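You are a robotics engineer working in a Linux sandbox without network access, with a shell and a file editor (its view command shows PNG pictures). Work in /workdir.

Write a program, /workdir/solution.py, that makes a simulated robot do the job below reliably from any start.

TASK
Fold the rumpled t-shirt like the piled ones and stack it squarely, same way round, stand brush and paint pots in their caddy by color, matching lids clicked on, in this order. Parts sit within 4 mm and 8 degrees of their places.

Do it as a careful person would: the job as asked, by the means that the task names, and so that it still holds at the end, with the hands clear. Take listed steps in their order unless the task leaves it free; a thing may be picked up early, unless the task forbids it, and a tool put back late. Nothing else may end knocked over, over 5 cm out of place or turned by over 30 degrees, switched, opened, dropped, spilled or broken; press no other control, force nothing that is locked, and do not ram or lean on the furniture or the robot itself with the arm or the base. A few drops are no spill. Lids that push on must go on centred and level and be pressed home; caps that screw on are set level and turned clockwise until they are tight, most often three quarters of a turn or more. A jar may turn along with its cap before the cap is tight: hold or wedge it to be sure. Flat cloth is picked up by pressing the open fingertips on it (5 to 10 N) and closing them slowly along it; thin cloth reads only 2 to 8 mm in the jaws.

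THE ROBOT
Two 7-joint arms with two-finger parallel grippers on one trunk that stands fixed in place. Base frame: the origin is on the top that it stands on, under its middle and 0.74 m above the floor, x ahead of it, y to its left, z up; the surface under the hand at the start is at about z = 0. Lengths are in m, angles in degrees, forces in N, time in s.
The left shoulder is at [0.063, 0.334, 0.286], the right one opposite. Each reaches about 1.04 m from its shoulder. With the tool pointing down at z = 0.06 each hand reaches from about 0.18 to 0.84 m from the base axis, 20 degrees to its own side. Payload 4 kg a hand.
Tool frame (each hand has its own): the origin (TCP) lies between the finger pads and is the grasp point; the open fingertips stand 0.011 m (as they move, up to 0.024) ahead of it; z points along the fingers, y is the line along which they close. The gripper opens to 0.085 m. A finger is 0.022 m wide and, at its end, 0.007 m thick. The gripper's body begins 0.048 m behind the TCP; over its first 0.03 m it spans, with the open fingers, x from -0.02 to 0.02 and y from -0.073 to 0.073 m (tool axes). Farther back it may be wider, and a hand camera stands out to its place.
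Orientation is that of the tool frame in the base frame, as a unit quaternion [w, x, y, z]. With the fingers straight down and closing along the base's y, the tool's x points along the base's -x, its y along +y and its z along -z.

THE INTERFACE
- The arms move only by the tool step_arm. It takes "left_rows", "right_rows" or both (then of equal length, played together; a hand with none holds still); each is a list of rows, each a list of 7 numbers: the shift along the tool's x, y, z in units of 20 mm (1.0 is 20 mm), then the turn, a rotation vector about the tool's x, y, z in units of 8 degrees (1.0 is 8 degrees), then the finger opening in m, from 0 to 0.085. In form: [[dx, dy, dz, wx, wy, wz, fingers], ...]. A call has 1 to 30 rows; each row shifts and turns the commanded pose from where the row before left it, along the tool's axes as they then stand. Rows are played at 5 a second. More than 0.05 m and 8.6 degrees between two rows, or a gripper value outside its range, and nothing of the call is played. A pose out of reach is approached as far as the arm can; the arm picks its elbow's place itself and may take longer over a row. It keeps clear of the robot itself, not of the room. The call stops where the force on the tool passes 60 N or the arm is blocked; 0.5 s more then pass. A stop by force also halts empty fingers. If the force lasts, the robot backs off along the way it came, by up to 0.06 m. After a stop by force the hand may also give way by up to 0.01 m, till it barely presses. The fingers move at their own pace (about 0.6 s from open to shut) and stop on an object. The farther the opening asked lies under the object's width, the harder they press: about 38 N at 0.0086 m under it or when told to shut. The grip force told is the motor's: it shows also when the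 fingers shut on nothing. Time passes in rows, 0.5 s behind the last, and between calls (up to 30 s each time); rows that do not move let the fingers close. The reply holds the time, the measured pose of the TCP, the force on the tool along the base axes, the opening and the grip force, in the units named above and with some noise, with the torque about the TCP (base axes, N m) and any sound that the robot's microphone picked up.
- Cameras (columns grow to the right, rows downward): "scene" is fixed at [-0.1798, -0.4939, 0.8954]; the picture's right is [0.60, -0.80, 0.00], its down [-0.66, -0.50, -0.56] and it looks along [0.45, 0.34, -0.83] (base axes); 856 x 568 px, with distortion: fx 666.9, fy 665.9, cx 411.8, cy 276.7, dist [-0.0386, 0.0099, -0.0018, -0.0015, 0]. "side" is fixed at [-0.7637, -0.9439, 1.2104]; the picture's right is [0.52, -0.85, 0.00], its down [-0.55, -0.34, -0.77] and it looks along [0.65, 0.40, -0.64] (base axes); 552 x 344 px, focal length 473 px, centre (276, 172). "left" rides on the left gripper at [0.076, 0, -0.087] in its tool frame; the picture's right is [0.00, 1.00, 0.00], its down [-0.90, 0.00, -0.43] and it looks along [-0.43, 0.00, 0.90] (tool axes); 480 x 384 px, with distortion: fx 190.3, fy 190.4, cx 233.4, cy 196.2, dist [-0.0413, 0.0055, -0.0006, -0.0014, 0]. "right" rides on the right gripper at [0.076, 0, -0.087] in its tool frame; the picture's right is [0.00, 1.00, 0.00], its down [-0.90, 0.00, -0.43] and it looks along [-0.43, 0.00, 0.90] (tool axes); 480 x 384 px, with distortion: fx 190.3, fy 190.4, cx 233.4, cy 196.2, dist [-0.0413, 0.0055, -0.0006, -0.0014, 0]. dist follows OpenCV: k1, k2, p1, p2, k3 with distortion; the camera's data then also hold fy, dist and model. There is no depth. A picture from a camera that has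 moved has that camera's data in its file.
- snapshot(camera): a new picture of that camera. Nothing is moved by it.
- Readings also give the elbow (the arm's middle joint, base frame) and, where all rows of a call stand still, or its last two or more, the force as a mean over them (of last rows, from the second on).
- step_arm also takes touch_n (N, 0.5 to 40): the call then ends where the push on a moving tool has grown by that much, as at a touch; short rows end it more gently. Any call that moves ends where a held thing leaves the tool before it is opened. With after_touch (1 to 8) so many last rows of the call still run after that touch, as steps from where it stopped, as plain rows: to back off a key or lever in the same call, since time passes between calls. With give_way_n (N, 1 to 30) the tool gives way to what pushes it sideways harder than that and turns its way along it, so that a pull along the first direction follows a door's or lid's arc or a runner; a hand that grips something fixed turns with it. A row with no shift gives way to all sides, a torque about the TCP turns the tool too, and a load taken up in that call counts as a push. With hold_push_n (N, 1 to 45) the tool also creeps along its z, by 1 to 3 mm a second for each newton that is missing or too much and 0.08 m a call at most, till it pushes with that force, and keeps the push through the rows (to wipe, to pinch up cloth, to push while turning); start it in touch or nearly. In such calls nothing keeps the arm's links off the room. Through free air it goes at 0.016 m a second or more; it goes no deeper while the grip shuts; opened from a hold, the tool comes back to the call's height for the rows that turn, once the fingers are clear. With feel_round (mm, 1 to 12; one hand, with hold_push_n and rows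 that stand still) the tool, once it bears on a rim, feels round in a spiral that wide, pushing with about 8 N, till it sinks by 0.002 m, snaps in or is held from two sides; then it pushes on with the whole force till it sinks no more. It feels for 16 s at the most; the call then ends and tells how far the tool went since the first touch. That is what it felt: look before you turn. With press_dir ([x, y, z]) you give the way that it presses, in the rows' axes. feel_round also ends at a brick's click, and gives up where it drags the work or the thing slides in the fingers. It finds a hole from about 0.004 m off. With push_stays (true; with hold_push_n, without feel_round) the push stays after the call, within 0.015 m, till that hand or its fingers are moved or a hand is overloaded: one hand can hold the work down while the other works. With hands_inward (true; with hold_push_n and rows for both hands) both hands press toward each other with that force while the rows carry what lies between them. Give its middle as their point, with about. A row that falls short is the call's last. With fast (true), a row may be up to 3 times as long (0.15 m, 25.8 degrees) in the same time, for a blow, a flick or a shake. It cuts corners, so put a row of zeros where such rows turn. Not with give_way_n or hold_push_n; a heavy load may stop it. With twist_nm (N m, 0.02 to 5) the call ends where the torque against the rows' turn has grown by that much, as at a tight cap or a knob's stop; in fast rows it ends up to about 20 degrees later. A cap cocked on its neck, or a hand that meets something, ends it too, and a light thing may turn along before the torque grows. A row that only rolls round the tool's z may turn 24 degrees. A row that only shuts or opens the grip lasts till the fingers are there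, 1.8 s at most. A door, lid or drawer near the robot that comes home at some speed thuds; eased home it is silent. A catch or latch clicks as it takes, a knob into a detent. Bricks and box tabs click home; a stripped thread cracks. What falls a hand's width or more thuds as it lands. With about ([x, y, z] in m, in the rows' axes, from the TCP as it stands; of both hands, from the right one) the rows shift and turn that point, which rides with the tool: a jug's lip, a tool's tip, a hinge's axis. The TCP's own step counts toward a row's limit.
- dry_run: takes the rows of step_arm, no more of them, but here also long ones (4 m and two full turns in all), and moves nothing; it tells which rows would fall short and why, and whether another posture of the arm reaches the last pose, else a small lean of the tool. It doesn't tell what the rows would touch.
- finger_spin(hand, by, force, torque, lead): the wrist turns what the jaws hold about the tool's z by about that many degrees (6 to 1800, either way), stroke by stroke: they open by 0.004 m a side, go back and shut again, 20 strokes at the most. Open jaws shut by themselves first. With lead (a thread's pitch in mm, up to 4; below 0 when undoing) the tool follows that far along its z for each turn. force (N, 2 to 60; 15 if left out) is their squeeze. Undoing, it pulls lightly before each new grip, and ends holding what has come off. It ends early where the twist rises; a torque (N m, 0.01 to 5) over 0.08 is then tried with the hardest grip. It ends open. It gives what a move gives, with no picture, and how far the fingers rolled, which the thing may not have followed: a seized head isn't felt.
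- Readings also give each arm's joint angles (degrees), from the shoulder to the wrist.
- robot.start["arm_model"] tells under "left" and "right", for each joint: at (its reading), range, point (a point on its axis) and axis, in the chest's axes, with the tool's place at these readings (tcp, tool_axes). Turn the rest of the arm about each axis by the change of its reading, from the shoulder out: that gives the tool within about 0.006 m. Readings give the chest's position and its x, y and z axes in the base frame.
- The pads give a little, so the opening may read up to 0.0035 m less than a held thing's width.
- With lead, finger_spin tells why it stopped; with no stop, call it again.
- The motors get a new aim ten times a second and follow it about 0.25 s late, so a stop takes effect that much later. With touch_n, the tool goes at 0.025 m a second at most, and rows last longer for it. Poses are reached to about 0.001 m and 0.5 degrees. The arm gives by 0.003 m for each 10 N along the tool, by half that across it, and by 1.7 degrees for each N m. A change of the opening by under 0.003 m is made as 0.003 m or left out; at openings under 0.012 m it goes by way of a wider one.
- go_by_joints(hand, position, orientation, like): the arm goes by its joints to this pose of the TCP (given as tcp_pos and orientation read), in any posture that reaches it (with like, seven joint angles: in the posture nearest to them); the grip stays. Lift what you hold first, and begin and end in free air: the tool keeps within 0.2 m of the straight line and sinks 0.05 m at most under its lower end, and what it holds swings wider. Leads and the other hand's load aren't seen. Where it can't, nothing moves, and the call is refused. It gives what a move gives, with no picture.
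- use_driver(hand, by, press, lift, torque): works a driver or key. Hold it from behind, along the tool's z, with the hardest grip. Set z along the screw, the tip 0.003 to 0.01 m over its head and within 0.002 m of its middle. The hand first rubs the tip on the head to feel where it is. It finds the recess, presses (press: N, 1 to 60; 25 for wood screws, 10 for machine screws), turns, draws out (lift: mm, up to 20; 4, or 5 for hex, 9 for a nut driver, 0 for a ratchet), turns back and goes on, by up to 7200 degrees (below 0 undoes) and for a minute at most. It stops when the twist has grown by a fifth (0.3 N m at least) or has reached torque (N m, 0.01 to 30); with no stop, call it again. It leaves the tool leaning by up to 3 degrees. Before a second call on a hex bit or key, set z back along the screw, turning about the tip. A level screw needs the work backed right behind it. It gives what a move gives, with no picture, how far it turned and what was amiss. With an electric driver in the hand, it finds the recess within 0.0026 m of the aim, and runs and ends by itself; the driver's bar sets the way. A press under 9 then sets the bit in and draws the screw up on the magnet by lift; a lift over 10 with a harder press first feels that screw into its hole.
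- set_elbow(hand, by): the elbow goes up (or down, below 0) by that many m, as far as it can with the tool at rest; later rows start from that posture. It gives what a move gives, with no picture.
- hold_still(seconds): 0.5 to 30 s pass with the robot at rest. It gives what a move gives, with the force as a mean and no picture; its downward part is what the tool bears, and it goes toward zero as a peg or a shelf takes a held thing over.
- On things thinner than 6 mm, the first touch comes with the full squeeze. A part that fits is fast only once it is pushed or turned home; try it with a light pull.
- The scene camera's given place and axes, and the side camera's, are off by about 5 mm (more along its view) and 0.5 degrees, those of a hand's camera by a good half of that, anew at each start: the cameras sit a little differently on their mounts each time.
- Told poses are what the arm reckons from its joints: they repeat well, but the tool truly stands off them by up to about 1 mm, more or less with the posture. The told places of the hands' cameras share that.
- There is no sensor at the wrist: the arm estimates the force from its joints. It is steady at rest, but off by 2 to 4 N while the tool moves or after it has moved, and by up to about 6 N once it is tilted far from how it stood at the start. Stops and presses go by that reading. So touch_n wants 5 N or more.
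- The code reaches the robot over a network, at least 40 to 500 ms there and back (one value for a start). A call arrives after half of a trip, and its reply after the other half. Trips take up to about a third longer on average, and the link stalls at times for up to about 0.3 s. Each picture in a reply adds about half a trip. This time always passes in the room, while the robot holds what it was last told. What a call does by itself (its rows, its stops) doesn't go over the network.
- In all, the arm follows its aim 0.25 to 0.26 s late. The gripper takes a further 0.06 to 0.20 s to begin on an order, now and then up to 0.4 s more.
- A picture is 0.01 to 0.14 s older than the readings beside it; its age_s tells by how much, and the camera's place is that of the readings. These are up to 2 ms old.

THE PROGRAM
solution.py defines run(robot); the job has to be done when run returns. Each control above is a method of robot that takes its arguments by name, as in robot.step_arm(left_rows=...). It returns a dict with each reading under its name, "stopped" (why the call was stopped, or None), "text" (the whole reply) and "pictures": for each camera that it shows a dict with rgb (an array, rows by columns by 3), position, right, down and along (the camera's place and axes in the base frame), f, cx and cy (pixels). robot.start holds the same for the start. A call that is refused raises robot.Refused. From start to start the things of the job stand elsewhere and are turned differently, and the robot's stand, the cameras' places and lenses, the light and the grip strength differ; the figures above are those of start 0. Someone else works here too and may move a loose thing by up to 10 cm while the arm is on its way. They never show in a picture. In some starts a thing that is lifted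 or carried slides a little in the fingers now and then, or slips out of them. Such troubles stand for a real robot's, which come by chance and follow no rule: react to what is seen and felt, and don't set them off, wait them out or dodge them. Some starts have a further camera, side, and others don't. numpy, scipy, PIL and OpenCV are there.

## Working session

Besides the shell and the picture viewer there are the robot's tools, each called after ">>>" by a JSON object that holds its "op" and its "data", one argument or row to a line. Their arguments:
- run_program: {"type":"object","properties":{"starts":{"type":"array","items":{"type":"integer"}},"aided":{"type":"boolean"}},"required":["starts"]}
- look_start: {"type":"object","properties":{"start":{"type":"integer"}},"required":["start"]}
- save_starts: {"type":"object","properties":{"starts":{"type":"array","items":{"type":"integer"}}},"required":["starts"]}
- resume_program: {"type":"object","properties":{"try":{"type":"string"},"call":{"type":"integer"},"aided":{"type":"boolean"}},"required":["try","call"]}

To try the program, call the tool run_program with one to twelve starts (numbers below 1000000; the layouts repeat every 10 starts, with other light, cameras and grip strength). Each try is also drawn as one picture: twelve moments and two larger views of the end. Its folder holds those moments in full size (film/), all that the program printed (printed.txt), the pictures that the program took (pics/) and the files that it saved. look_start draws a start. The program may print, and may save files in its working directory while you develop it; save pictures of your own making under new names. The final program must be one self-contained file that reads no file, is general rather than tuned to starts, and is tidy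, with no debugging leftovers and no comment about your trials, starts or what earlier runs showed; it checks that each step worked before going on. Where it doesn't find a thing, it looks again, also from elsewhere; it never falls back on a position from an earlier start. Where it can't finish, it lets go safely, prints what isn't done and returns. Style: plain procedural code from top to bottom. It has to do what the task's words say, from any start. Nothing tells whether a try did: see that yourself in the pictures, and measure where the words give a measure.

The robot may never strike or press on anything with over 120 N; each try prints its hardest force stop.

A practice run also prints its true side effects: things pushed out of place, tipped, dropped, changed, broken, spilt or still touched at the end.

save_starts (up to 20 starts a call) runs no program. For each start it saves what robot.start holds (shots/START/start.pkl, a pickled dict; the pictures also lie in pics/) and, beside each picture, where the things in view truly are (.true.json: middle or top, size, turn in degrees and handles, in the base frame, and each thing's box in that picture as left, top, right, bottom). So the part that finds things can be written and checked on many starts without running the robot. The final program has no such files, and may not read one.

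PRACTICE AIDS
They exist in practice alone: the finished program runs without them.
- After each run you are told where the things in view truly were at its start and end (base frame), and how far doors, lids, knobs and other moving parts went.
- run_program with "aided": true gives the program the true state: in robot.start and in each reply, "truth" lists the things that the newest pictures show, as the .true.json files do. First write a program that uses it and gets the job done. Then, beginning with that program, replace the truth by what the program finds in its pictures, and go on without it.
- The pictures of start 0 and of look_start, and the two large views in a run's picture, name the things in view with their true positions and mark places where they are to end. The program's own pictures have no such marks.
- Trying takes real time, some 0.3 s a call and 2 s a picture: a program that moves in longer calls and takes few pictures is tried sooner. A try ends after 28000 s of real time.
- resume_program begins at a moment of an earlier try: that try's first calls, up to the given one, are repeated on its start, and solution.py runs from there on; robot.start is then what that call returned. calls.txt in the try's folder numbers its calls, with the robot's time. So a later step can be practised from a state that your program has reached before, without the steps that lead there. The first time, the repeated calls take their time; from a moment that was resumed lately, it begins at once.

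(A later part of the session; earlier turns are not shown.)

```bash
cd /workdir; ls; ls runs | tail -20; wc -l src/*.py; cat build.sh; cat shirt.py; cat solution.py
```

```text
__pycache__
build.sh
carry.py
dev.py
devinit.py
evmax.py
full.py
lay_view.sh
lib.py
main.py
mont.py
pics
rows.py
runs
seq.py
shirt.py
shots
show.py
solution.py
spy.py
src
src_old1
src_old2
start0
t1.py
t10.py
t11.py
t12.py
t2.py
t3.py
t4.py
t5.py
t6.py
t7.py
t8.py
t9.py
v
viz.py
027_start47
027_start48
027_start49
028_start40
029_start40
030_start0
031_start1
032_start1
032_start2
032_start3
032_start4
032_start5
032_start7
032_start8
033_start50
033_start51
033_start52
033_start54
033_start56
033_start57
  229 src/a_core.py
  125 src/b1_shirt_see.py
  409 src/b2_shirt_do.py
  175 src/c_paint_see.py
  283 src/d_paint_do.py
   28 src/z_run.py
 1249 total
#!/bin/sh
cd /workdir && cat src/*.py > main.py
import sys; sys.path.insert(0,"/workdir")
from devinit import *
trace(M,'wall_in','hem_of','frame_of','outline_of','is_oblong','lies_well','fetch_back','pinch_crease','draw_onto_pile')
def run(robot):
    robot=init(robot); robot.cap=CAP
    H=M.hang_and_lay
    def h(places,stretch=False,airing=False):
        log('HANG',stretch,airing); return H(places,stretch,airing and AIR(startno()))
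    M.hang_and_lay=h
    try: M.fold_shirt(); log('DONE'); oblique(robot,*outline_of(see_pile())[0],'o')
    except Capped: log('CAPPED')
    except RuntimeError as e: log('ERROR',e)
import sys; sys.path.insert(0,"/workdir")
from devinit import *
trace(M,'wall_in','hem_of','frame_of','outline_of','is_oblong','lies_well','fetch_back','pinch_crease','draw_onto_pile')
def run(robot):
    robot=init(robot); robot.cap=CAP
    H=M.hang_and_lay
    def h(places,stretch=False,airing=False):
        log('HANG',stretch,airing); return H(places,stretch,airing and AIR(startno()))
    M.hang_and_lay=h
    try: M.fold_shirt(); log('DONE'); oblique(robot,*outline_of(see_pile())[0],'o')
    except Capped: log('CAPPED')
    except RuntimeError as e: log('ERROR',e)
CAP=230
AIR=lambda n: n<55
```

```bash
cd /workdir; cat src/a_core.py
```

```text
"""Fold the t-shirt onto its pile, stand the brush and the paint pots in their caddy, click the lids on.

Lengths are in m and angles in degrees, in the base frame. A hand's pose is the array
[x, y, z, yaw, lean x, lean y, opening]; the lean is the way the fingers point off the vertical.
"""
import itertools

import cv2
import numpy as np
from scipy import ndimage
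from scipy.optimize import least_squares
from scipy.spatial.transform import Rotation

HANDS = ("left", "right")
SHOULDER = {"left": np.array([0.063, 0.334, 0.286]), "right": np.array([0.063, -0.334, 0.286])}
WRIST_TO_TCP = 0.31
WRIST_NEAREST, WRIST_FARTHEST = 0.25, 0.68
CAMERA_ASIDE = 0.076
CAMERA_ABOVE = 0.087
OPEN = 0.085

# The robot, its last readings, and what has been found out so far.
job = {}


# ---------------------------------------------------------------- geometry

def toward(angle):
    """Unit vector along a heading."""
    return np.stack([np.cos(np.radians(angle)), np.sin(np.radians(angle))], -1)


def heading(vector):
    return np.degrees(np.arctan2(vector[1], vector[0]))


def length(vector):
    return np.linalg.norm(vector, axis=-1)


def wrap(angle, middle=0.0, period=360.0):
    """The equal angle that lies nearest to middle."""
    return (angle - middle + period / 2) % period - period / 2 + middle


def turned(points, angle):
    """Points of the plane, turned about the origin."""
    return np.asarray(points) @ np.array([toward(angle), toward(angle + 90)])


def at_height(points, z):
    points = np.asarray(points, float)[..., :2]
    return np.concatenate([points, np.full(points.shape[:-1] + (1,), z)], -1)


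# ---------------------------------------------------------------- moving

def tool_axes(pose):
    lean = Rotation.from_rotvec([pose[5], -pose[4], 0], degrees=True)
    return (lean * Rotation.from_euler("z", pose[3], degrees=True)).as_matrix() * [-1, 1, -1]


def bearing(hand, point):
    """Heading from the arm's base to a point. The wrist can take yaws of 10 to 350 degrees more."""
    return wrap(heading(point[:2] - SHOULDER[hand][:2]), -45 if hand == "left" else 45)


def pose_of(hand):
    place = np.array(job["readings"][hand + "_tcp_pos"])
    axes = Rotation.from_quat(np.roll(job["readings"][hand + "_orientation"], -1)).as_matrix()
    lean = toward(heading(axes[:, 2])) * np.degrees(np.arctan2(length(axes[:2, 2]), -axes[2, 2]))
    upright = Rotation.from_rotvec([-lean[1], lean[0], 0], degrees=True).as_matrix() @ axes
    roll = job["readings"][hand + "_joint angles"][6] * (1 if hand == "right" else -1)
    yaw = wrap(heading(-upright[:, 0]), bearing(hand, place) + 180 + roll)
    return np.array([*place, yaw, *lean, job["opening"][hand]])


def way(at=(), z=np.nan, yaw=np.nan, lean=(np.nan, np.nan), opening=np.nan):
    """A pose to go to; what is left out stays as it is."""
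    pose = np.array([np.nan, np.nan, z, yaw, *lean, opening])
    pose[:len(at)] = at
    return pose


def note(reply):
    job["readings"].update(reply)
    job["sounds"] += [line for line in reply["text"].splitlines() if line.startswith("heard")]
    return reply


def play(*stages, stride=0.04, **options):
    """Go through stages ({hand: pose}) in straight lines. Tells whether the last one was reached."""
    poses = {hand: pose_of(hand) for hand in HANDS if any(hand in stage for stage in stages)}
    rows = {hand: [] for hand in poses}
    for stage in stages:
        goals = {hand: np.where(np.isnan(stage.get(hand, pose)), pose, stage.get(hand, pose))
                 for hand, pose in poses.items()}
        shift = max(length((goals[hand] - poses[hand])[:3]) for hand in poses)
        turn = max(length((goals[hand] - poses[hand])[3:6]) for hand in poses)
        count = int(np.ceil(max(shift / stage.get("stride", stride), turn / 8, 1e-3)))
        for hand in poses:
            track = np.linspace(poses[hand], goals[hand], count + 1)
            for old, new in zip(track, track[1:]):
                axes = tool_axes(old)
                spin = Rotation.from_matrix(axes.T @ tool_axes(new)).as_rotvec(degrees=True)
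                rows[hand].append(np.r_[(new - old)[:3] @ axes / 0.02, spin / 8, goals[hand][6]].tolist())
        poses = goals
    for first in range(0, max(map(len, rows.values())), 30):
        part = {hand: rows[hand][first:first + 30] for hand in rows}
        reply = note(job["robot"].step_arm(**{hand + "_rows": part[hand] for hand in part}, **options))
        job["opening"].update({hand: part[hand][-1][6] for hand in part})
        if reply["stopped"]:
            return False
    return all(length((pose_of(hand) - poses[hand])[:3]) < 0.008 for hand in poses)


def move(hand, *ways, **options):
    return play(*[{hand: pose} for pose in ways], **options)


def go_by_joints(hand, pose, like):
    """Go to a pose in the posture that is most like the given joint angles, or else by rows."""
    orientation = np.roll(Rotation.from_matrix(tool_axes(pose)).as_quat(), 1)
    try:
        note(job["robot"].go_by_joints(hand=hand, position=pose[:3].tolist(), orientation=orientation.tolist(),
                                       like=[float(angle) for angle in like]))
    except job["robot"].Refused:
        move(hand, pose)


def push(hand, force, seconds, **options):
    """Press straight down with a force."""
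    rows = [[0, 0, 0, 0, 0, 0, job["opening"][hand]]] * round(5 * seconds)
    down = (-tool_axes(pose_of(hand))[2]).tolist()
    note(job["robot"].step_arm(**{hand + "_rows": rows}, hold_push_n=force, press_dir=down, **options))


def opening_of(hand):
    return job["readings"][hand + "_opening"]


def tip_ahead(opening):
    """How far the fingertips stand ahead of the TCP."""
    return np.interp(opening, [0.012, 0.025, 0.04, 0.055, 0.07, 0.085],
                     [0.0243, 0.0242, 0.0227, 0.0203, 0.0165, 0.0112])


def reach_lean(hand, point, along=None):
    """The least lean that brings the wrist within its shoulder's reach; along limits it to one heading."""
    out = np.asarray(point[:2]) - SHOULDER[hand][:2]
    inward = heading(-out if length(out) < 0.4 else out)
    line = toward(inward if along is None else wrap(along, inward, 180))
    for angle in range(0, 40):
        slant = toward(angle) * WRIST_TO_TCP
        reach = length(np.r_[out - line * slant[1], point[2] + slant[0] - SHOULDER[hand][2]])
        if WRIST_NEAREST < reach < WRIST_FARTHEST:
            break
    return line * angle


def raise_elbow(hand):
    """Bring a leaning elbow upright, where it is clear of the wall and of the other arm."""
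    for _ in range(3):
        if abs(job["readings"][hand + "_joint angles"][2]) > 22:
            note(job["robot"].set_elbow(hand=hand, by=0.2))


# ---------------------------------------------------------------- pictures

def corrected(picture, error):
    """The picture's camera, shifted and turned on its mount by error."""
    axes = np.array([picture["right"], picture["down"], picture["along"]])
    right, down, along = Rotation.from_rotvec(error[3:6]).as_matrix() @ axes
    return dict(picture, position=picture["position"] + error[:3] @ axes, right=right, down=down, along=along)


def look(hand):
    picture = job["robot"].snapshot(camera=hand)["pictures"][hand]
    return corrected(picture, job["mount"][hand])


def project(picture, points):
    """Pixel places of points; those behind or far beside the camera fall outside the picture."""
    offset = np.asarray(points) - picture["position"]
    depth = np.maximum(offset @ picture["along"], 1e-3)
    x, y = np.clip(offset @ picture["right"] / depth, -3, 3), np.clip(offset @ picture["down"] / depth, -3, 3)
    k1, k2, p1, p2, k3 = picture["dist"]
    r2 = x * x + y * y
    gain = 1 + r2 * (k1 + r2 * (k2 + r2 * k3))
    return np.stack([picture["f"] * (x * gain + 2 * p1 * x * y + p2 * (r2 + 2 * x * x)) + picture["cx"],
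                     picture["fy"] * (y * gain + p1 * (r2 + 2 * y * y) + 2 * p2 * x * y) + picture["cy"]], -1)


def sample(picture, points, past_fingers=False):
    """Colours at a 2-D array of points; NaN outside the picture and where the fingers may hide them."""
    pixels = project(picture, points).astype(np.float32)
    image = picture["rgb"].astype(np.float32)
    if not past_fingers:
        image[int(picture["cy"] + 0.17 * picture["fy"]):] = np.nan
    colours = cv2.remap(image, pixels[..., 0], pixels[..., 1], cv2.INTER_CUBIC, borderValue=(np.nan,) * 3)
    return np.maximum(colours, 0)


def grid(middle, half, pitch, angle=0.0):
    """A square of points round middle; its first index runs along the heading angle."""
    steps = np.arange(-round(half / pitch), round(half / pitch) + 1) * pitch
    return np.asarray(middle)[:2] + turned(np.stack(np.meshgrid(steps, steps, indexing="ij"), -1), angle)


def smooth(image):
    return cv2.GaussianBlur(image, (3, 3), 0)


def tint(colours):
    """Redness, blueness and brightness on a log scale, so that light and colour cast only add."""
    red, green, blue = np.moveaxis(np.log(colours + 12), -1, 0)
    return np.stack([red - green, blue - green, 0.4 * green], -1)


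def view_pose(hand, target, z, yaw, slant=0.15):
    """The pose at height z whose camera looks down on target, by slant toward the fingers."""
    place = at_height(target[:2] + toward(yaw) * (CAMERA_ASIDE - slant * (z + CAMERA_ABOVE)), z)
    return way(place, yaw=yaw, lean=reach_lean(hand, place))


def distance_to_line(points, start, end):
    span = end - start
    share = np.clip((points - start) @ span / max(span @ span, 1e-9), 0, 1)
    return length(points - start - np.multiply.outer(share, span))
```

```bash
cd /workdir; cat src/b1_shirt_see.py
```

```text
# ---------------------------------------------------------------- seeing the shirt

CLOTH_PITCH = 0.0025
HEM_WIDTH, SHIRT_LENGTH, SLEEVE_REACH = 0.29, 0.395, 0.235


def wall_in(picture):
    """The table's edge at the wall ahead, as (distance, heading), or None."""
    places = np.stack(np.meshgrid(np.arange(0.34, 0.8, 0.002), np.arange(-0.5, 0.1, 0.01), indexing="ij"), -1)
    edges = []
    for angle in range(15, 76):
        light = np.log(sample(picture, at_height(turned(places, angle), 0)).mean(2) + 12)
        drop = np.nan_to_num(np.minimum(light[:-6] - light[6:], 0.4)).mean(1)
        edges.append((drop.max(), places[drop.argmax() + 3, 0, 0], angle))
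    return max(edges)[1:] if max(edges)[0] > 0.09 else None


def pieces_in(picture, around, z):
    """The pieces of shirt cloth near a place.

    Each has the points that it covers at height z, those of its print, those that lie in the
    shade of a crease, and whether all of it is in view.
    """
    points = grid(around, 0.4, CLOTH_PITCH)
    tints = tint(sample(picture, at_height(points, z)))
    unseen = ndimage.binary_dilation(np.isnan(tints[..., 0]), iterations=3, border_value=1)
    tints = np.nan_to_num(tints - np.nanmedian(tints, (0, 1)))
    purple = (tints[..., 1] > 0.25) & (tints[..., 0] > 0.08)
    orange = (tints[..., 0] > 0.4) & (tints[..., 1] < -0.25)
    creased = ndimage.median_filter(tints[..., 2], 11) - ndimage.uniform_filter(tints[..., 2], 2) > 0.05
    labels, count = ndimage.label(ndimage.binary_closing(ndimage.binary_opening(purple)))
    pieces = []
    for blob in (labels == k + 1 for k in range(count)):
        if blob.sum() * CLOTH_PITCH ** 2 > 0.002:
            hull = cv2.convexHull(cv2.findNonZero(blob.astype(np.uint8)))
            printed = ndimage.binary_dilation(cv2.fillConvexPoly(np.zeros(blob.shape), hull, 1), iterations=2) & orange
            whole = ndimage.binary_fill_holes(blob | ndimage.binary_closing(blob | printed, iterations=2))
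            pieces.append({"points": points[whole], "print": points[printed & whole], "whole": not unseen[whole].any(),
                           "creases": points[creased & ndimage.binary_erosion(blob, iterations=3)]})
    return pieces


def area(points):
    return len(points) * CLOTH_PITCH ** 2


def farthest(points, angle):
    """The point that lies farthest toward a heading."""
    along = points @ toward(angle)
    return points[along > along.max() - CLOTH_PITCH].mean(0)


def inside(points, tip, by):
    """The place that lies a little way into the cloth from a tip of it."""
    inward = points[length(points - tip) < 0.04].mean(0) - tip
    return tip + by * inward / length(inward)


def corners_of(points):
    """The outline's corners, sharpest first, each with its angle."""
    hull = cv2.convexHull(points.astype(np.float32))[:, 0].astype(float)
    angles = [360 * area(points[length(points - tip) < 0.035]) / (np.pi * 0.035 ** 2) for tip in hull]
    corners = []
    for angle, tip in sorted(zip(angles, hull), key=lambda corner: corner[0]):
        if all(length(tip - other) > 0.05 for other, _ in corners):
            corners.append((tip, angle))
    return corners


def farthest_tips(points):
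    """The two corners that lie farthest apart."""
    tips = [tip for tip, _ in corners_of(points)]
    return max(itertools.combinations(tips, 2), key=lambda pair: length(pair[0] - pair[1]))


def edge_tips(points):
    """The two sharp corners that most likely end one edge of the shirt."""
    def flaw(pair):
        (start, first), (end, second) = pair
        across = in_frame(points, (start, heading(end - start)))[:, 1]
        beyond = min(area(points[across > 0.015]), area(points[across < -0.015]))
        gaps = np.mean([length(points - place).min() > 0.015 for place in np.linspace(start, end, 15)])
        return abs(length(end - start) - HEM_WIDTH) / 0.06 + (max(first, 80) + max(second, 80)) / 50 + beyond / 0.006 + gaps

    return [tip for tip, _ in min(itertools.combinations(corners_of(points), 2), key=flaw)]


def hem_of(points):
    """The end of the outline that is most like a flat hem: (likeness, heading into the shirt, its two corners)."""
    depth, ends = 0.1, []
    for angle in np.arange(0, 360, 1.5):
        along, across = turned(points, -angle).T
        along = along - np.partition(along, 40)[40]
        strip = across[along < depth]
        middle = np.median(strip)
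        shared = area(strip[abs(strip - middle) < HEM_WIDTH / 2])
        ends.append((shared / (area(strip) + HEM_WIDTH * depth - shared), angle))
    likeness, angle = max(ends)
    along = points @ toward(angle)
    strip = points[along < along.min() + depth]
    return likeness, angle, [farthest(strip, angle + 135), farthest(strip, angle - 135)]


def frame_of(points, angle, corners):
    """The flat shirt's own axes: the middle of its hem, and the heading from there to its collar."""
    along = points @ toward(angle)
    hem = np.mean(corners, 0)
    return hem, heading(points[along > along.max() - 0.025].mean(0) - hem)


def in_frame(points, frame):
    return turned(points - frame[0], -frame[1])


def from_frame(points, frame):
    return frame[0] + turned(points, frame[1])


def outline_of(piece):
    """A folded shirt's (middle, heading toward its collar) and its (length, width). The print is at the other end."""
    middle, _, angle = cv2.minAreaRect(piece["points"].astype(np.float32))
    frame = np.array(middle), wrap(angle, heading(middle - piece["print"].mean(0)), 90)
    return frame, np.ptp(in_frame(piece["points"], frame), axis=0)
```

```bash
cd /workdir; cat src/b2_shirt_do.py
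```

```text
# ---------------------------------------------------------------- spreading the shirt

WORK_MIDDLE = 0.33
SLACK_SPAN = 0.41
SIDE = {"left": -1, "right": 1}
HANG_HEIGHT, CLEAR_HEIGHT, LAID_HEIGHT = 0.42, 0.12, 0.032


def spot(aside, back):
    """A place on the table, so far to the right of the free part's middle and back from the wall."""
    distance, ahead = job["wall"]
    return turned((distance - back, -WORK_MIDDLE - aside), ahead)


def aside_of(place):
    return (place - spot(0, 0)) @ toward(job["wall"][1] - 90)


def yaw_near(hand, point, wanted):
    """The yaw nearest to the wanted one that the wrist can take at a point."""
    out = bearing(hand, point)
    return np.clip(wrap(wanted, out + 180), out + 18, out + 342)


def find_wall():
    for place, yaw in (((0.38, 0.0), 135), ((0.36, 0.08), 90), ((0.42, 0.04), 45)):
        move("left", way(place, z=0.33, yaw=yaw))
        job["wall"] = wall_in(look("left"))
        if job["wall"] is not None:
            return
    raise RuntimeError("the table's far edge is not to be seen")


def park(hand):
    """A pose beside the free part of the table, out of the other arm's way."""
    place = spot(0.25, 0.4) if hand == "right" else spot(-0.35, 0.18)
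    return way(place, z=0.3, yaw=bearing(hand, place) + 180, lean=(0, 0))


def cloth_view(around):
    low = {hand: way(z=CLEAR_HEIGHT) for hand in HANDS if pose_of(hand)[2] < CLEAR_HEIGHT - 0.01}
    view = view_pose("left", around, 0.4, job["wall"][1], 0.17)
    view[6] = OPEN
    if not play(*[low] * bool(low), {"left": view, "right": park("right")}):
        move("right", park("right"))
        move("left", view)
    picture = look("left")
    for hand in HANDS:
        raise_elbow(hand)
    return picture


def see_shirt(first=None):
    """Look for the shirt from above till all of it shows."""
    ahead = job["wall"][1]
    for around in (spot(-0.02, 0.29) if first is None else first, spot(-0.1, 0.45), spot(0.05, 0.4), spot(-0.2, 0.25)):
        for _ in range(3):
            pieces = [piece for piece in pieces_in(cloth_view(around), around, 0.004)
                      if aside_of(piece["points"].mean(0)) > -0.41]
            if not pieces:
                break
            shirt = max(pieces, key=lambda piece: len(piece["points"]))
            if shirt["whole"]:
                return shirt
            around = (farthest(shirt["points"], ahead) + farthest(shirt["points"], ahead + 180)) / 2
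            around -= toward(ahead - 90) * (aside_of(around) + 0.05)
    raise RuntimeError("the shirt is not to be seen")


def holds_cloth(hand):
    return job["opening"][hand] == 0 and opening_of(hand) > 0.001


def at_fingertips(point, yaw, lean, opening):
    """The pose that has the fingertips' lowest edge at a point."""
    axes = tool_axes(way(yaw=yaw, lean=lean))
    place = point + [0, 0, 0.011 * abs(axes[2, 0]) + opening / 2 * abs(axes[2, 1])] - axes[:, 2] * tip_ahead(opening)
    return way(place, yaw=yaw, lean=lean, opening=opening)


def pinch(places, yaws, opening=0.03, leans=None, ground=0.0):
    """Press the open fingertips on the cloth and close them along it. Tells whether all hands hold it."""
    leans = {hand: reach_lean(hand, at_height(places[hand], ground + 0.025)) + (leans[hand] if leans else 0)
             for hand in places}

    def stage(opening, z, **more):
        return dict({hand: at_fingertips(at_height(places[hand], ground + z), yaws[hand], leans[hand], opening)
                     for hand in places}, **more)

    if play(stage(opening, 0.09), stage(opening, 0.015)):
        play(stage(opening, -0.001, stride=0.007), stage(0, -0.001))
    return all(holds_cloth(hand) for hand in places)


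def release(hands, onward=(0, 0)):
    """Open the fingers, brush the cloth's edge flat by going onward, and lift the hands."""
    now = {hand: pose_of(hand) for hand in hands}
    play(*[{hand: way(opening=0.03) for hand in hands}] * 2,
         dict({hand: way(now[hand][:2] + onward) for hand in hands}, stride=0.012),
         {hand: way(z=max(now[hand][2] + 0.06, CLEAR_HEIGHT)) for hand in hands})


def hands_for(places):
    """Give the left hand the place that lies farther to the left."""
    return dict(zip(HANDS, sorted(places, key=lambda place: -place @ toward(job["wall"][1] + 70))))


def hang_and_lay(places, stretch=False, airing=False):
    """Lift the shirt by two places, let it hang free and draw it out over the table.

    What hangs long is laid toward the wall, what hangs wide toward the robot. Sleeves droop to the side
    that last lay below and open only on top; airing lays them down the other way first.
    """
    ahead = job["wall"][1]
    line = places["right"] - places["left"]
    yaws = {hand: yaw_near(hand, places[hand], heading(line) + 180) for hand in HANDS}
    turn = wrap(ahead - 90 - heading(line))

    def stage(span, back, z, **more):
        spots = {hand: spot(SIDE[hand] * span / 2, back) for hand in HANDS}
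        return dict({hand: way(spots[hand], z=z, yaw=yaw, lean=reach_lean(hand, at_height(spots[hand], z)))
                     for hand in HANDS for yaw in [yaw_near(hand, spots[hand], yaws[hand] + turn)]}, **more)

    span = min(length(line) - 0.002, SLACK_SPAN)
    if pinch(places, yaws) and play(stage(span, 0.29, HANG_HEIGHT)):
        if stretch and span < SLACK_SPAN:
            taut = not play(stage(SLACK_SPAN, 0.29, HANG_HEIGHT, stride=0.005), touch_n=5)
            span = length((pose_of("left") - pose_of("right"))[:2]) - 0.02 * taut
        if span > 0.36:
            path, onward = [(0.08, HANG_HEIGHT), (0.08, 0.32), (0.38, LAID_HEIGHT)], -0.035
        else:
            path, onward = [(0.49, HANG_HEIGHT), (0.49, 0.38), (0.115, LAID_HEIGHT)], 0.035
        if airing:
            path = [(0.09, HANG_HEIGHT), (0.09, 0.38), (0.36, 0.11), (0.14, HANG_HEIGHT)] + path
        if all(map(holds_cloth, HANDS)) and play(*[stage(span, back, z) for back, z in path]):
            return release(HANDS, onward * toward(ahead))
    lay_down()


def lay_down():
    """Let go of the cloth, but not from a height. What hangs from one hand is trailed across the table."""
    holding_high = [hand for hand in HANDS if holds_cloth(hand) and pose_of(hand)[2] > CLEAR_HEIGHT]
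    empty = [hand for hand in HANDS if hand not in holding_high and job["opening"][hand] < OPEN]
    if empty:
        release(empty)
    if len(holding_high) == 1:
        hand, other = HANDS if holding_high == ["left"] else HANDS[::-1]
        go_to(other, park(other))
        place = spot(-0.03 - 0.1 * SIDE[hand], 0.28)
        go_to(hand, way(place, z=HANG_HEIGHT, yaw=yaw_near(hand, place, pose_of(hand)[3]), lean=(0, 0)))
    if holding_high:
        play({hand: way(spot(0.2 * SIDE[hand] - 0.03, 0.28), z=LAID_HEIGHT) for hand in holding_high})
        release(holding_high)


def go_to(hand, goal):
    """Go to a pose at height. To or from the pile, the way leads through the gap between the mast and the left arm.

    The left arm then goes by its joints: rows would swing its elbow toward the wall.
    """
    now = pose_of(hand)
    if hand == "right" and now[0] < 0.12:
        move(hand, way((0.14, 0.12), z=max(now[2], 0.25), lean=(0, 0)))
    if hand == "left" and min(now[0], goal[0]) < 0.02:
        angles = [bearing(hand, now), bearing(hand, goal)]
        for angle in angles if abs(angles[1] - angles[0]) > 30 else angles[1:]:
            pose = way(SHOULDER[hand][:2] + 0.22 * toward(angle), z=max(now[2], 0.28), yaw=angle + 90, lean=(0, 0))
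            go_by_joints(hand, pose, [-angle, -10, 0, 122, 0, 68, 90])
    return move(hand, goal)


def hang_by_one(place, ground=0.0):
    """Lift the shirt by one place and trail it across the free part of the table."""
    yaw = bearing("left", place) + 90
    go_to("left", way(place, z=0.25, yaw=yaw, lean=reach_lean("left", at_height(place, 0.25))))
    if pinch({"left": place}, {"left": yaw}, ground=ground):
        move("left", way(z=0.35))
    lay_down()


def hang_by_tips(points, tips):
    places = hands_for([inside(points, tip, 0.012) for tip in tips])
    if length(places["left"] - places["right"]) < 0.16 or aside_of(places["right"]) < -0.23:
        hang_by_one(places["right"])
    else:
        hang_and_lay(places, stretch=True)


def spread_shirt():
    """Hang the shirt up and lay it down till it lies flat on its face, its hem toward the wall.

    Returns its own axes, and the shirt.
    """
    by_hem, to_beat = 0, np.inf
    for _ in range(30):
        shirt = see_shirt()
        points = shirt["points"]
        likeness, angle, corners = hem_of(points)
        frame = frame_of(points, angle, corners)
        along, across = in_frame(points, frame).T
        if likeness < 0.86 or area(points) < 0.06 or by_hem > 6 or (by_hem and along.max() < 0.3):
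            tips = farthest_tips(points)
            opening_up = area(points) > to_beat and length(tips[0] - tips[1]) > 0.36
            hang_by_tips(points, edge_tips(points) if opening_up else tips)
            by_hem, to_beat = 0, (area(points) + 0.005) * opening_up
            continue
        hem_is_far = abs(wrap(frame[1] - job["wall"][1] - 180)) < 90
        if by_hem and hem_is_far and area(shirt["print"]) > 0.001:
            hang_and_lay(hands_for(from_frame([[0.015, 0.13], [0.31, 0.13]], frame)))
            by_hem = 0
        elif (by_hem and abs(wrap(frame[1] - job["wall"][1] - 180)) < 12 and along.max() > SHIRT_LENGTH - 0.012 - 0.004 * by_hem
              and min(across.max(), -across.min()) > SLEEVE_REACH - 0.02 - 0.01 * by_hem):
            return frame, shirt
        else:
            hang_and_lay(hands_for([inside(points, corner, 0.017) for corner in corners]), airing=hem_is_far)
            by_hem += 1
    raise RuntimeError("the shirt does not come to lie flat")


# ---------------------------------------------------------------- folding and stacking the shirt

FOLDED = np.array([0.197, 0.176])
PILE_TOP = 0.04
CREASE_SPAN, CARRY_HEIGHT = 0.12, 0.25


def fold_over(starts, ends, yaws, thickness, leans=None):
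    """Pinch the cloth, carry it over in an arc and let go."""
    arc = []
    for angle in np.linspace(0, 180, 13)[1:]:
        arc.append({})
        for hand, start in starts.items():
            level, rise = toward(angle) * [-0.5, 0.36] + [0.5, 0]
            place = at_height(start + (ends[hand] - start) * level,
                              length(ends[hand] - start) * rise + thickness * angle / 180)
            lean = reach_lean(hand, place + [0, 0, 0.025]) + (leans[hand] if leans else 0)
            arc[-1][hand] = at_fingertips(place, yaws[hand], lean, 0)
    if pinch(starts, yaws, leans=leans):
        play(*arc)
    release(starts)


def fold_side(frame, shirt, side):
    """Fold in all that lies beyond the folded width on one side. Returns the shirt as it then lies."""
    edge = FOLDED[1] / 2
    for _ in range(4):
        points = in_frame(shirt["points"], frame) * [1, side]
        beyond = points[points[:, 1] > edge + 0.012]
        if area(beyond) < 0.0003:
            break
        tips = [farthest(beyond, 135), farthest(beyond[beyond[:, 0] > beyond[:, 0].mean()], 80)]
        if length(tips[0] - tips[1]) < 0.18:
            tips = [farthest(beyond, 90)]
        tips = sorted((inside(points, tip, 0.014) for tip in tips),
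                      key=lambda tip: -from_frame(tip, frame) @ toward(job["wall"][1]))
        starts = {hand: from_frame(tip * [1, side], frame) for hand, tip in zip(HANDS, tips)}
        ends = {hand: from_frame([tip[0], (2 * edge - tip[1]) * side], frame) for hand, tip in zip(HANDS, tips)}
        along = wrap(frame[1], job["wall"][1], 180)
        fold_over(starts, ends, {"left": along, "right": along + 180}, 0.012)
        shirt = see_shirt(from_frame([SHIRT_LENGTH / 2, 0], frame))
    return shirt


def is_oblong(shirt, frame, size, tolerance):
    """Whether the shirt fills an oblong of about that length and width in its own axes."""
    extent = np.ptp(in_frame(shirt["points"], frame), axis=0)
    return (abs(extent - size) < tolerance).all() and area(shirt["points"]) > 0.83 * extent.prod()


def fold_half(frame, shirt):
    """Fold the strip's hem up to just short of its collar. Returns the shirt as it then lies."""
    points = in_frame(shirt["points"], frame)
    crease = points[:, 0].max() - FOLDED[0]
    hem = points[points[:, 0] < points[:, 0].min() + 0.06, 1]
    rightward = wrap(frame[1], job["wall"][1], 180) - 90
    starts, ends = {}, {}
    for hand in HANDS:
        across = (hem.min() + hem.max()) / 2 + 0.06 * SIDE[hand] * toward(rightward) @ toward(frame[1] + 90)
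        along = points[np.argsort(abs(points[:, 1] - across))[:800], 0].min() + 0.013
        starts[hand] = from_frame([along, across], frame)
        ends[hand] = from_frame([2 * crease - along - 0.022, across], frame)
    fold_over(starts, ends, dict.fromkeys(HANDS, rightward + 180), 0.02,
              {hand: -14 * SIDE[hand] * toward(rightward) for hand in HANDS})
    return see_shirt(from_frame([SHIRT_LENGTH * 0.7, 0], frame))


def pile_view(around, z):
    view = view_pose("left", around, 0.28, bearing("left", around) + 90, 0.26)
    view[6] = OPEN
    go_to("left", view)
    return pieces_in(look("left"), around, z)


def see_pile():
    """Look for the pile beside the left arm till all of it shows."""
    for around in np.array([[-0.13, 0.15], [-0.2, 0.1], [-0.16, 0.25]]):
        for _ in range(3):
            pieces = [piece for piece in pile_view(around, PILE_TOP - 0.008)
                      if area(piece["points"]) > 0.01 and len(piece["print"])]
            if not pieces:
                break
            pile = min(pieces, key=lambda piece: length(piece["points"].mean(0) - around))
            if pile["whole"] and length(pile["points"].mean(0) - around) < 0.04:
                return pile
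            around = pile["points"].mean(0)
    raise RuntimeError("the pile is not to be seen")


def on_crease(middle, angle, z, left_room=0.21):
    """Both hands' poses with the fingertips on the folded shirt's crease, its face toward a heading.

    The wrists lean apart, away from the left shoulder, and the right one stays in front of the mast.
    """
    shoulder, stage, apart = SHOULDER["left"][:2], {}, 0.08
    for hand in HANDS[::-1]:
        outward = toward(angle - 90) * SIDE[hand]
        tip = middle + outward * CREASE_SPAN / 2
        wrist = tip + outward * apart
        room = np.interp(length(tip - shoulder), [0.075, 0.11], [0.29, left_room if hand == "left" else 0.21])
        while length(wrist - shoulder) < room:
            wrist = wrist - toward(angle) * 0.005
        if hand == "right" and wrist[0] < 0.08:
            wrist = np.maximum(wrist, [-0.07, 0.11])
        apart = max(apart, 0.14 - (wrist - tip) @ outward)
        lean = toward(heading(tip - wrist)) * np.degrees(np.arcsin(length(tip - wrist) / (WRIST_TO_TCP + tip_ahead(0))))
        stage[hand] = at_fingertips(at_height(tip, z), angle + (270 if hand == "right" else -84), lean, 0)
    return stage


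def pinch_crease(frame, shirt):
    """Take the folded shirt's crease in both hands and raise it about its collar end, till it hangs free."""
    points = in_frame(shirt["points"], frame)
    edge = points[points[:, 0] < points[:, 0].min() + 0.04, 1]
    across = (edge.min() + edge.max()) / 2
    ends = [points[abs(points[:, 1] - across - side * CREASE_SPAN / 2) < 0.015, 0].min() + 0.014 for side in (-1, 1)]
    middle = from_frame([np.mean(ends), across], frame)
    angle = wrap(frame[1] + 180 - np.degrees((ends[1] - ends[0]) / CREASE_SPAN))
    right = toward(angle - 90)
    arc = [on_crease(middle - toward(angle) * 0.14 * (1 - level), angle, 0.005 + 0.18 * rise)
           for level, rise in toward(np.arange(15, 91, 15))]
    return (pinch({hand: middle + right * SIDE[hand] * CREASE_SPAN / 2 for hand in HANDS},
                  {"left": angle - 84, "right": angle + 270}, 0.04, {hand: -14 * SIDE[hand] * right for hand in HANDS})
            and play(*arc, on_crease(middle - toward(angle) * 0.14, angle, CARRY_HEIGHT), stride=0.025))


def draw_onto_pile(pile_frame, folded_length):
    """Let the hanging shirt down beyond the pile's collar edge and draw it over that edge, face up."""
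    angle = pile_frame[1]
    base = in_frame(SHOULDER["left"][:2], pile_frame)
    first = np.clip(base[0] - np.sqrt(max(0.095 ** 2 - (abs(base[1]) - CREASE_SPAN / 2) ** 2, 0)), 0.116, 0.135)
    last = 0.019 - folded_length / 2
    path = [(first, CARRY_HEIGHT), (first, 0.205), (0.085, 0.19), (0.035, 0.165), (-0.005, 0.12), (-0.035, 0.075),
            (last, 0.065), (last, PILE_TOP + 0.012)]
    gap = [on_crease(np.array([0.13, 0.07]), 45, CARRY_HEIGHT),
           on_crease(np.array([0.02, 0.16]), (45 + angle) / 2, CARRY_HEIGHT)]
    lay = [on_crease(from_frame([along, 0], pile_frame), angle, z, 0.28) for along, z in path]
    if not (play(*gap, lay[0], stride=0.025) and play(*lay[1:], stride=0.018)):
        return False
    up = {hand: way(lay[-1][hand][:3] - 0.07 * tool_axes(lay[-1][hand])[:, 2]) for hand in HANDS}
    play(*[{hand: way(opening=0.035) for hand in HANDS}] * 2, up,
         {hand: np.r_[lay[2][hand][:6], 0.035] for hand in HANDS})
    return move("right", *[np.r_[stage["right"][:6], 0.035] for stage in gap[::-1]], park("right"))


def lies_well(pile):
    """Whether the shirt shows smooth on the pile, its print up and its edges near the pile's."""
    pile_frame, _ = outline_of(pile)
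    stack = max(pile_view(pile_frame[0], PILE_TOP + 0.012), key=lambda piece: len(piece["points"]))
    outline, creases = (in_frame(stack[part], pile_frame) for part in ("points", "creases"))
    return (0.7 < area(stack["print"]) / area(pile["print"]) < 1.6 and (abs(outline) < FOLDED / 2 + 0.019).all()
            and area(creases[creases[:, 0] < 0.03]) < 0.0004)


def fetch_back(pile):
    """Bring the shirt back to the free part of the table from the hand, from the pile or from beside it."""
    if holds_cloth("left") and move("left", way(z=0.3)):
        return lay_down()
    release(["left"])
    pile_frame, size = outline_of(pile)
    for around in (pile_frame[0], SHOULDER["left"][:2] + 0.2 * toward(-80), spot(-0.13, 0.3)):
        points = np.concatenate([piece["points"] for piece in pile_view(around, 0.02)] + [np.zeros((0, 2))])
        loose = points[(abs(in_frame(points, pile_frame)) > size / 2 + 0.035).any(1)]
        if area(loose) > 0.003:
            return hang_by_one(loose[length(loose - loose.mean(0)).argmin()])
    hang_by_one(pile_frame[0], PILE_TOP)


def fold_shirt():
    find_wall()
    for attempt in range(5):
        frame, shirt = spread_shirt()
        for side in (1, -1):
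            shirt = fold_side(frame, shirt, side)
        for _ in range(3):
            if is_oblong(shirt, frame, [SHIRT_LENGTH - 0.01, FOLDED[1]], [0.03, 0.022]):
                shirt = fold_half(frame, shirt)
        if not is_oblong(shirt, frame, FOLDED, 0.022):
            continue
        pile = see_pile()
        go_to("left", park("left"))
        shirt = see_shirt(shirt["points"].mean(0))
        if (pinch_crease(frame, shirt) and draw_onto_pile(outline_of(pile)[0], np.ptp(in_frame(shirt["points"], frame)[:, 0]))
                and lies_well(pile)):
            return
        if attempt < 4:
            fetch_back(pile)
    raise RuntimeError("the shirt does not come to lie neatly on the pile")
```

```bash
cd /workdir; cat rows.py; cat devinit.py; cat spy.py; cat viz.py; ls runs/033_start50; grep -n -E "HANG|HEM_OF|FRAME_OF" runs/033_start50/log.txt | cut -c1-220 | head -60
```

```text
import sys,cv2,os,numpy as np
# rows.py out height first last dirs...
out,H,a,b=sys.argv[1],int(sys.argv[2]),int(sys.argv[3]),int(sys.argv[4]); W=int(H*400/340); rows=[]
for d in sys.argv[5:]:
    r=[]
    for m in range(a,b+1):
        f=f'runs/{d}/m{m:02d}.png'
        im=cv2.resize(cv2.imread(f),(W,H),interpolation=cv2.INTER_AREA) if os.path.exists(f) else np.zeros((H,W,3),np.uint8)
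        cv2.putText(im,f'{d.split("start")[1]}.{m}',(2,H-4),0,0.45,(0,0,255),1); r.append(im)
    rows.append(np.hstack(r))
cv2.imwrite(out,np.vstack(rows))
import sys; sys.path.insert(0,'/workdir')
import main as M, viz
from main import *
from spy import *
def init(robot,wall=None,opening=None):
    robot=Spy(robot); viz.hook(M,robot)
    job.update(robot=robot,readings=dict(robot.start),opening=opening or {h:OPEN for h in HANDS},mount={h:np.zeros(6) for h in HANDS},sounds=[],caddy=None,labels=None,seated=[],wall=wall)
    job['last seen']={}
    return robot
def shot(robot,cam,name):
    r=robot.snapshot(camera=cam); cv2.imwrite(name+'.png',r['pictures'][cam]['rgb'][...,::-1])
    t=robot.thing('purple t-shirt')
    if t: log('T',name,{k:t.get(k) for k in('centre','top_z','own_corners','neck','lies_open')})
    return r['pictures'][cam]
def oblique(robot,middle,angle,name):
    """two slanting close views of the pile"""
    ims=[]
    for yaw,z in ((angle-90,0.17),(angle,0.17)):
        p=way(middle+toward(yaw)*(-0.05),z=z,yaw=yaw,lean=(0,0),opening=OPEN); p[4:6]=reach_lean('left',p[:3])
        move('left',p); pic=look('left')
        c=project(pic,at_height(middle,0.05)).astype(int); im=np.pad(pic['rgb'],((150,150),(150,150),(0,0)))
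        ims.append(im[c[1]+30:c[1]+270,c[0]+30:c[0]+270])
    cv2.imwrite(name+'.png',np.hstack(ims)[...,::-1])
def segd(a,b,c,d):
    t=np.linspace(0,1,25)[:,None]; P=a+(b-a)*t
    return min(distance_to_line(p,c,d) for p in P)
def segs(h):
    p=pose_of(h); ax=tool_axes(p); w=p[:3]-ax[:,2]*WRIST_TO_TCP; e=np.array(job['readings'][h+'_elbow']); cam=p[:3]+ax@[0.076,0,-0.1]
    return {'up':(SHOULDER[h],e,0.048),'fore':(e,w,0.046),'hand':(w,p[:3]-ax[:,2]*0.08,0.046),'cam':(cam-ax[:,1]*0.02,cam+ax[:,1]*0.02,0.025),'base':(SHOULDER[h]*[1,1,0],SHOULDER[h],0.048)}
def clearance(tag=''):
    S={h:segs(h) for h in HANDS}; m=(np.array([0,0,0.1]),np.array([-0.2,0,0.9]))
    mast=min((segd(a,b,*m)-r-0.014,h[0]+k) for h in HANDS for k,(a,b,r) in S[h].items())
    arms=min((segd(a,b,c,d)-r-s,k+'-'+l) for k,(a,b,r) in S['left'].items() for l,(c,d,s) in S['right'].items())
    e=job['readings']['left_elbow']
    log('CLEAR',tag,'mast %.3f %s'%mast,'arms %.3f %s'%arms,'elbow v %.3f'%((e[0]+e[1])*.7071),'qL',np.round(job['readings']['left_joint angles']),'qR',np.round(job['readings']['right_joint angles']))
"""dev only: log the robot's calls"""
import numpy as np, time, builtins, os
np.set_printoptions(precision=4, suppress=True, linewidth=220)
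def log(*a):
    with open('log.txt','a') as f: builtins.print(*a,file=f)
def startno(): return int(os.getcwd().split('start')[-1].split('_')[0])
class Capped(Exception): pass
class Spy:
    cap=1e9
    def __init__(s,r): s.r=r; s.start=r.start; s.Refused=r.Refused; s.n=0; s.truth=r.start.get('truth'); s.t0=time.time()
    def __getattr__(s,name):
        f=getattr(s.r,name)
        def g(**k):
            try: r=f(**k)
            except s.Refused as e: log('REFUSED',name,e); raise
            s.n+=1
            if r.get('time_s',0)-s.start['time_s']>s.cap: raise Capped
            if r.get('truth'): s.truth=r['truth']
            if name=='snapshot': log(f'#{s.n} snap',k['camera']); return r
            if name=='dry_run': log(f'#{s.n} dry',r['text'][:150]); return r
            o={a:b for a,b in k.items() if 'rows' not in a and a not in('position','orientation','like','press_dir')}
            hs=[h for h in('left','right') if h+'_rows' in k or k.get('hand')==h] or ['left','right']
            extra=[l.replace('hand out of reach, approached as far as the arm can','SHORT')[:200] for l in r['text'].split('\n') if not l.startswith(('left_','right_','chest','time_s','stop')) and 'allow a turn' not in l]
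            log(f"#{s.n} t={r['time_s']} rt={time.time()-s.t0:.0f}",o or '',*[f"{h[0]}{r[h+'_tcp_pos']} F{r[h+'_wrist_force']} o={r[h+'_opening']}/{r[h+'_gripper_force']} q3={r[h+'_joint angles'][2]:.0f} ev={(r[h+'_elbow'][0]+r[h+'_elbow'][1])*.707:.2f}" for h in hs],'STOP '+r['stopped'].replace('the force on the tool changed by as much as was asked','touch').split(';')[0][:100] if r['stopped'] else '',extra or '')
            return r
        return g
    def thing(s,name):
        for t in s.truth or []:
            if t['name']==name: return t
def trace(M,*names):
    import functools
    for n in names:
        def mk(f,n):
            def g(*a,**k):
                r=f(*a,**k)
                sh=lambda x: '<pic>' if isinstance(x,dict) else f'<{x.shape}>' if isinstance(x,np.ndarray) and x.size>12 else '('+', '.join(map(sh,x))+')' if isinstance(x,(tuple,list)) else f'{x:.4f}' if isinstance(x,float) else str(x).replace('\n','')
                log(n.upper(),*map(sh,a),'->',sh(r)); return r
            return g
        setattr(M,n,mk(getattr(M,n),n))
"""dev only: save top views of what the program sees"""
import numpy as np, cv2, os
from spy import log
S={'n':0,'im':None}
def px(p):
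    q=(np.asarray(p)[...,:2]-S['c']); r=np.array([.7071,-.7071]); u=np.array([.7071,.7071])
    return np.stack([S['w']/2+q@r/S['res'],S['h']/2-q@u/S['res']],-1).round().astype(int)
def flush():
    if S['im'] is not None: cv2.imwrite(f"m{S['n']:02d}.png",S['im'][...,::-1])
def top(M,pic,c,pieces=(),w=400,h=340,res=0.0016,z=0.004):
    S.update(n=S['n']+1,c=np.array(c[:2]),w=w,h=h,res=res)
    a=(np.arange(w)-w/2)*res; b=(h/2-np.arange(h))*res
    P=S['c']+a[None,:,None]*np.array([.7071,-.7071])+b[:,None,None]*np.array([.7071,.7071])
    im=np.nan_to_num(M.sample(pic,M.at_height(P,z),True)).clip(0,255); im=(im*min(1.6,170/np.median(im))).clip(0,255).astype(np.uint8).copy()
    for pc in pieces:
        m=np.zeros((h,w),np.uint8); q=px(pc['points']); k=(q>=0).all(1)&(q[:,0]<w)&(q[:,1]<h); m[q[k,1],q[k,0]]=1
        m=cv2.morphologyEx(m,cv2.MORPH_CLOSE,np.ones((5,5)))
        q=px(pc['creases']); k=(q>=0).all(1)&(q[:,0]<w)&(q[:,1]<h); im[q[k,1],q[k,0]]=(255,255,255)
        cv2.drawContours(im,cv2.findContours(m,cv2.RETR_EXTERNAL,cv2.CHAIN_APPROX_NONE)[0],-1,(0,255,0) if pc['whole'] else (255,0,0),1)
    S['im']=im; flush(); log('MAP',S['n'])
def mark(p,col=(255,255,0),t=None):
    if S['im'] is None: return
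    cv2.drawMarker(S['im'],tuple(map(int,px(p))),col,cv2.MARKER_CROSS,9,1)
    if t: cv2.putText(S['im'],t,tuple(map(int,px(p)+[4,-4])),0,0.4,col,1)
    flush()
def hook(M,robot):
    f=M.pieces_in
    def g(pic,around,z):
        pics=[pic]; r=f(pic,around,z); small=bool(r) and np.ptp(max(r,key=lambda p:len(p['points']))['points'],axis=0).max()<0.3 and pics[-1]['position'][2]<0.42
        top(M,pics[-1],around,r,z=z,res=0.001 if small else 0.0016)
        t=robot.thing('purple t-shirt')
        if t and 'own_corners' in t:
            for n,p in zip(('H','h','S','s','N'),t['own_corners']+[t['neck']]): mark(p,(0,255,255),n)
            log('TRUTH',{k:v for k,v in t.items() if k in('centre','top_z','lies_open','size')})
        return r
    M.pieces_in=g
    p=M.pinch
    def q(places,*a,**k):
        for h in places: mark(places[h],t=h[0].upper())
        r=p(places,*a,**k); log('PINCH',places,a,r); return r
    M.pinch=q
calls.txt
film
film.png
log.txt
m01.png
m02.png
m03.png
m04.png
m05.png
m06.png
m07.png
m08.png
pics
printed.txt
solution.py
12:HEM_OF <(3648, 2)> -> (0.5222, 276.0000, ([ 0.177  -0.0219], [ 0.0414 -0.0697]))
13:FRAME_OF <(3648, 2)> 276.0000 ([ 0.177  -0.0219], [ 0.0414 -0.0697]) -> ([ 0.1092 -0.0458], -79.7239)
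14:HANG True False
29:HEM_OF <(12065, 2)> -> (0.9733, 229.5000, ([0.6112 0.0032], [0.4094 0.1733]))
30:FRAME_OF <(12065, 2)> 229.5000 ([0.6112 0.0032], [0.4094 0.1733]) -> ([0.5103 0.0883], -95.4291)
31:HANG False True
43:HEM_OF <(17870, 2)> -> (0.9655, 223.5000, ([0.6712 0.0003], [0.4869 0.1963]))
44:FRAME_OF <(17870, 2)> 223.5000 ([0.6712 0.0003], [0.4869 0.1963]) -> ([0.5791 0.0983], -135.0941)
45:HANG False True
57:HEM_OF <(17033, 2)> -> (0.9373, 223.5000, ([0.6708 0.0107], [0.4883 0.1965]))
58:FRAME_OF <(17033, 2)> 223.5000 ([0.6708 0.0107], [0.4883 0.1965]) -> ([0.5796 0.1036], -134.9824)
59:HANG False True
71:HEM_OF <(17078, 2)> -> (0.9511, 220.5000, ([0.6696 0.0043], [0.4944 0.2013]))
72:FRAME_OF <(17078, 2)> 220.5000 ([0.6696 0.0043], [0.4944 0.2013]) -> ([0.582  0.1028], -137.3302)
73:HANG False True
85:HEM_OF <(16394, 2)> -> (0.9675, 225.0000, ([0.6779 0.0023], [0.4904 0.1998]))
86:FRAME_OF <(16394, 2)> 225.0000 ([0.6779 0.0023], [0.4904 0.1998]) -> ([0.5841 0.1011], -133.8709)
87:HANG False True
99:HEM_OF <(15983, 2)> -> (0.9685, 223.5000, ([0.6815 0.0113], [0.4994 0.2063]))
100:FRAME_OF <(15983, 2)> 223.5000 ([0.6815 0.0113], [0.4994 0.2063]) -> ([0.5904 0.1088], -134.5493)
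101:HANG False True
```

```bash
cd /workdir; python rows.py v/a.png 200 1 8 033_start50 033_start51 033_start52 033_start54 033_start56 033_start57; ls -la v/a.png
```

```text
-rw-r--r-- 1 agent agent 3058411 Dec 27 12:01 v/a.png
```

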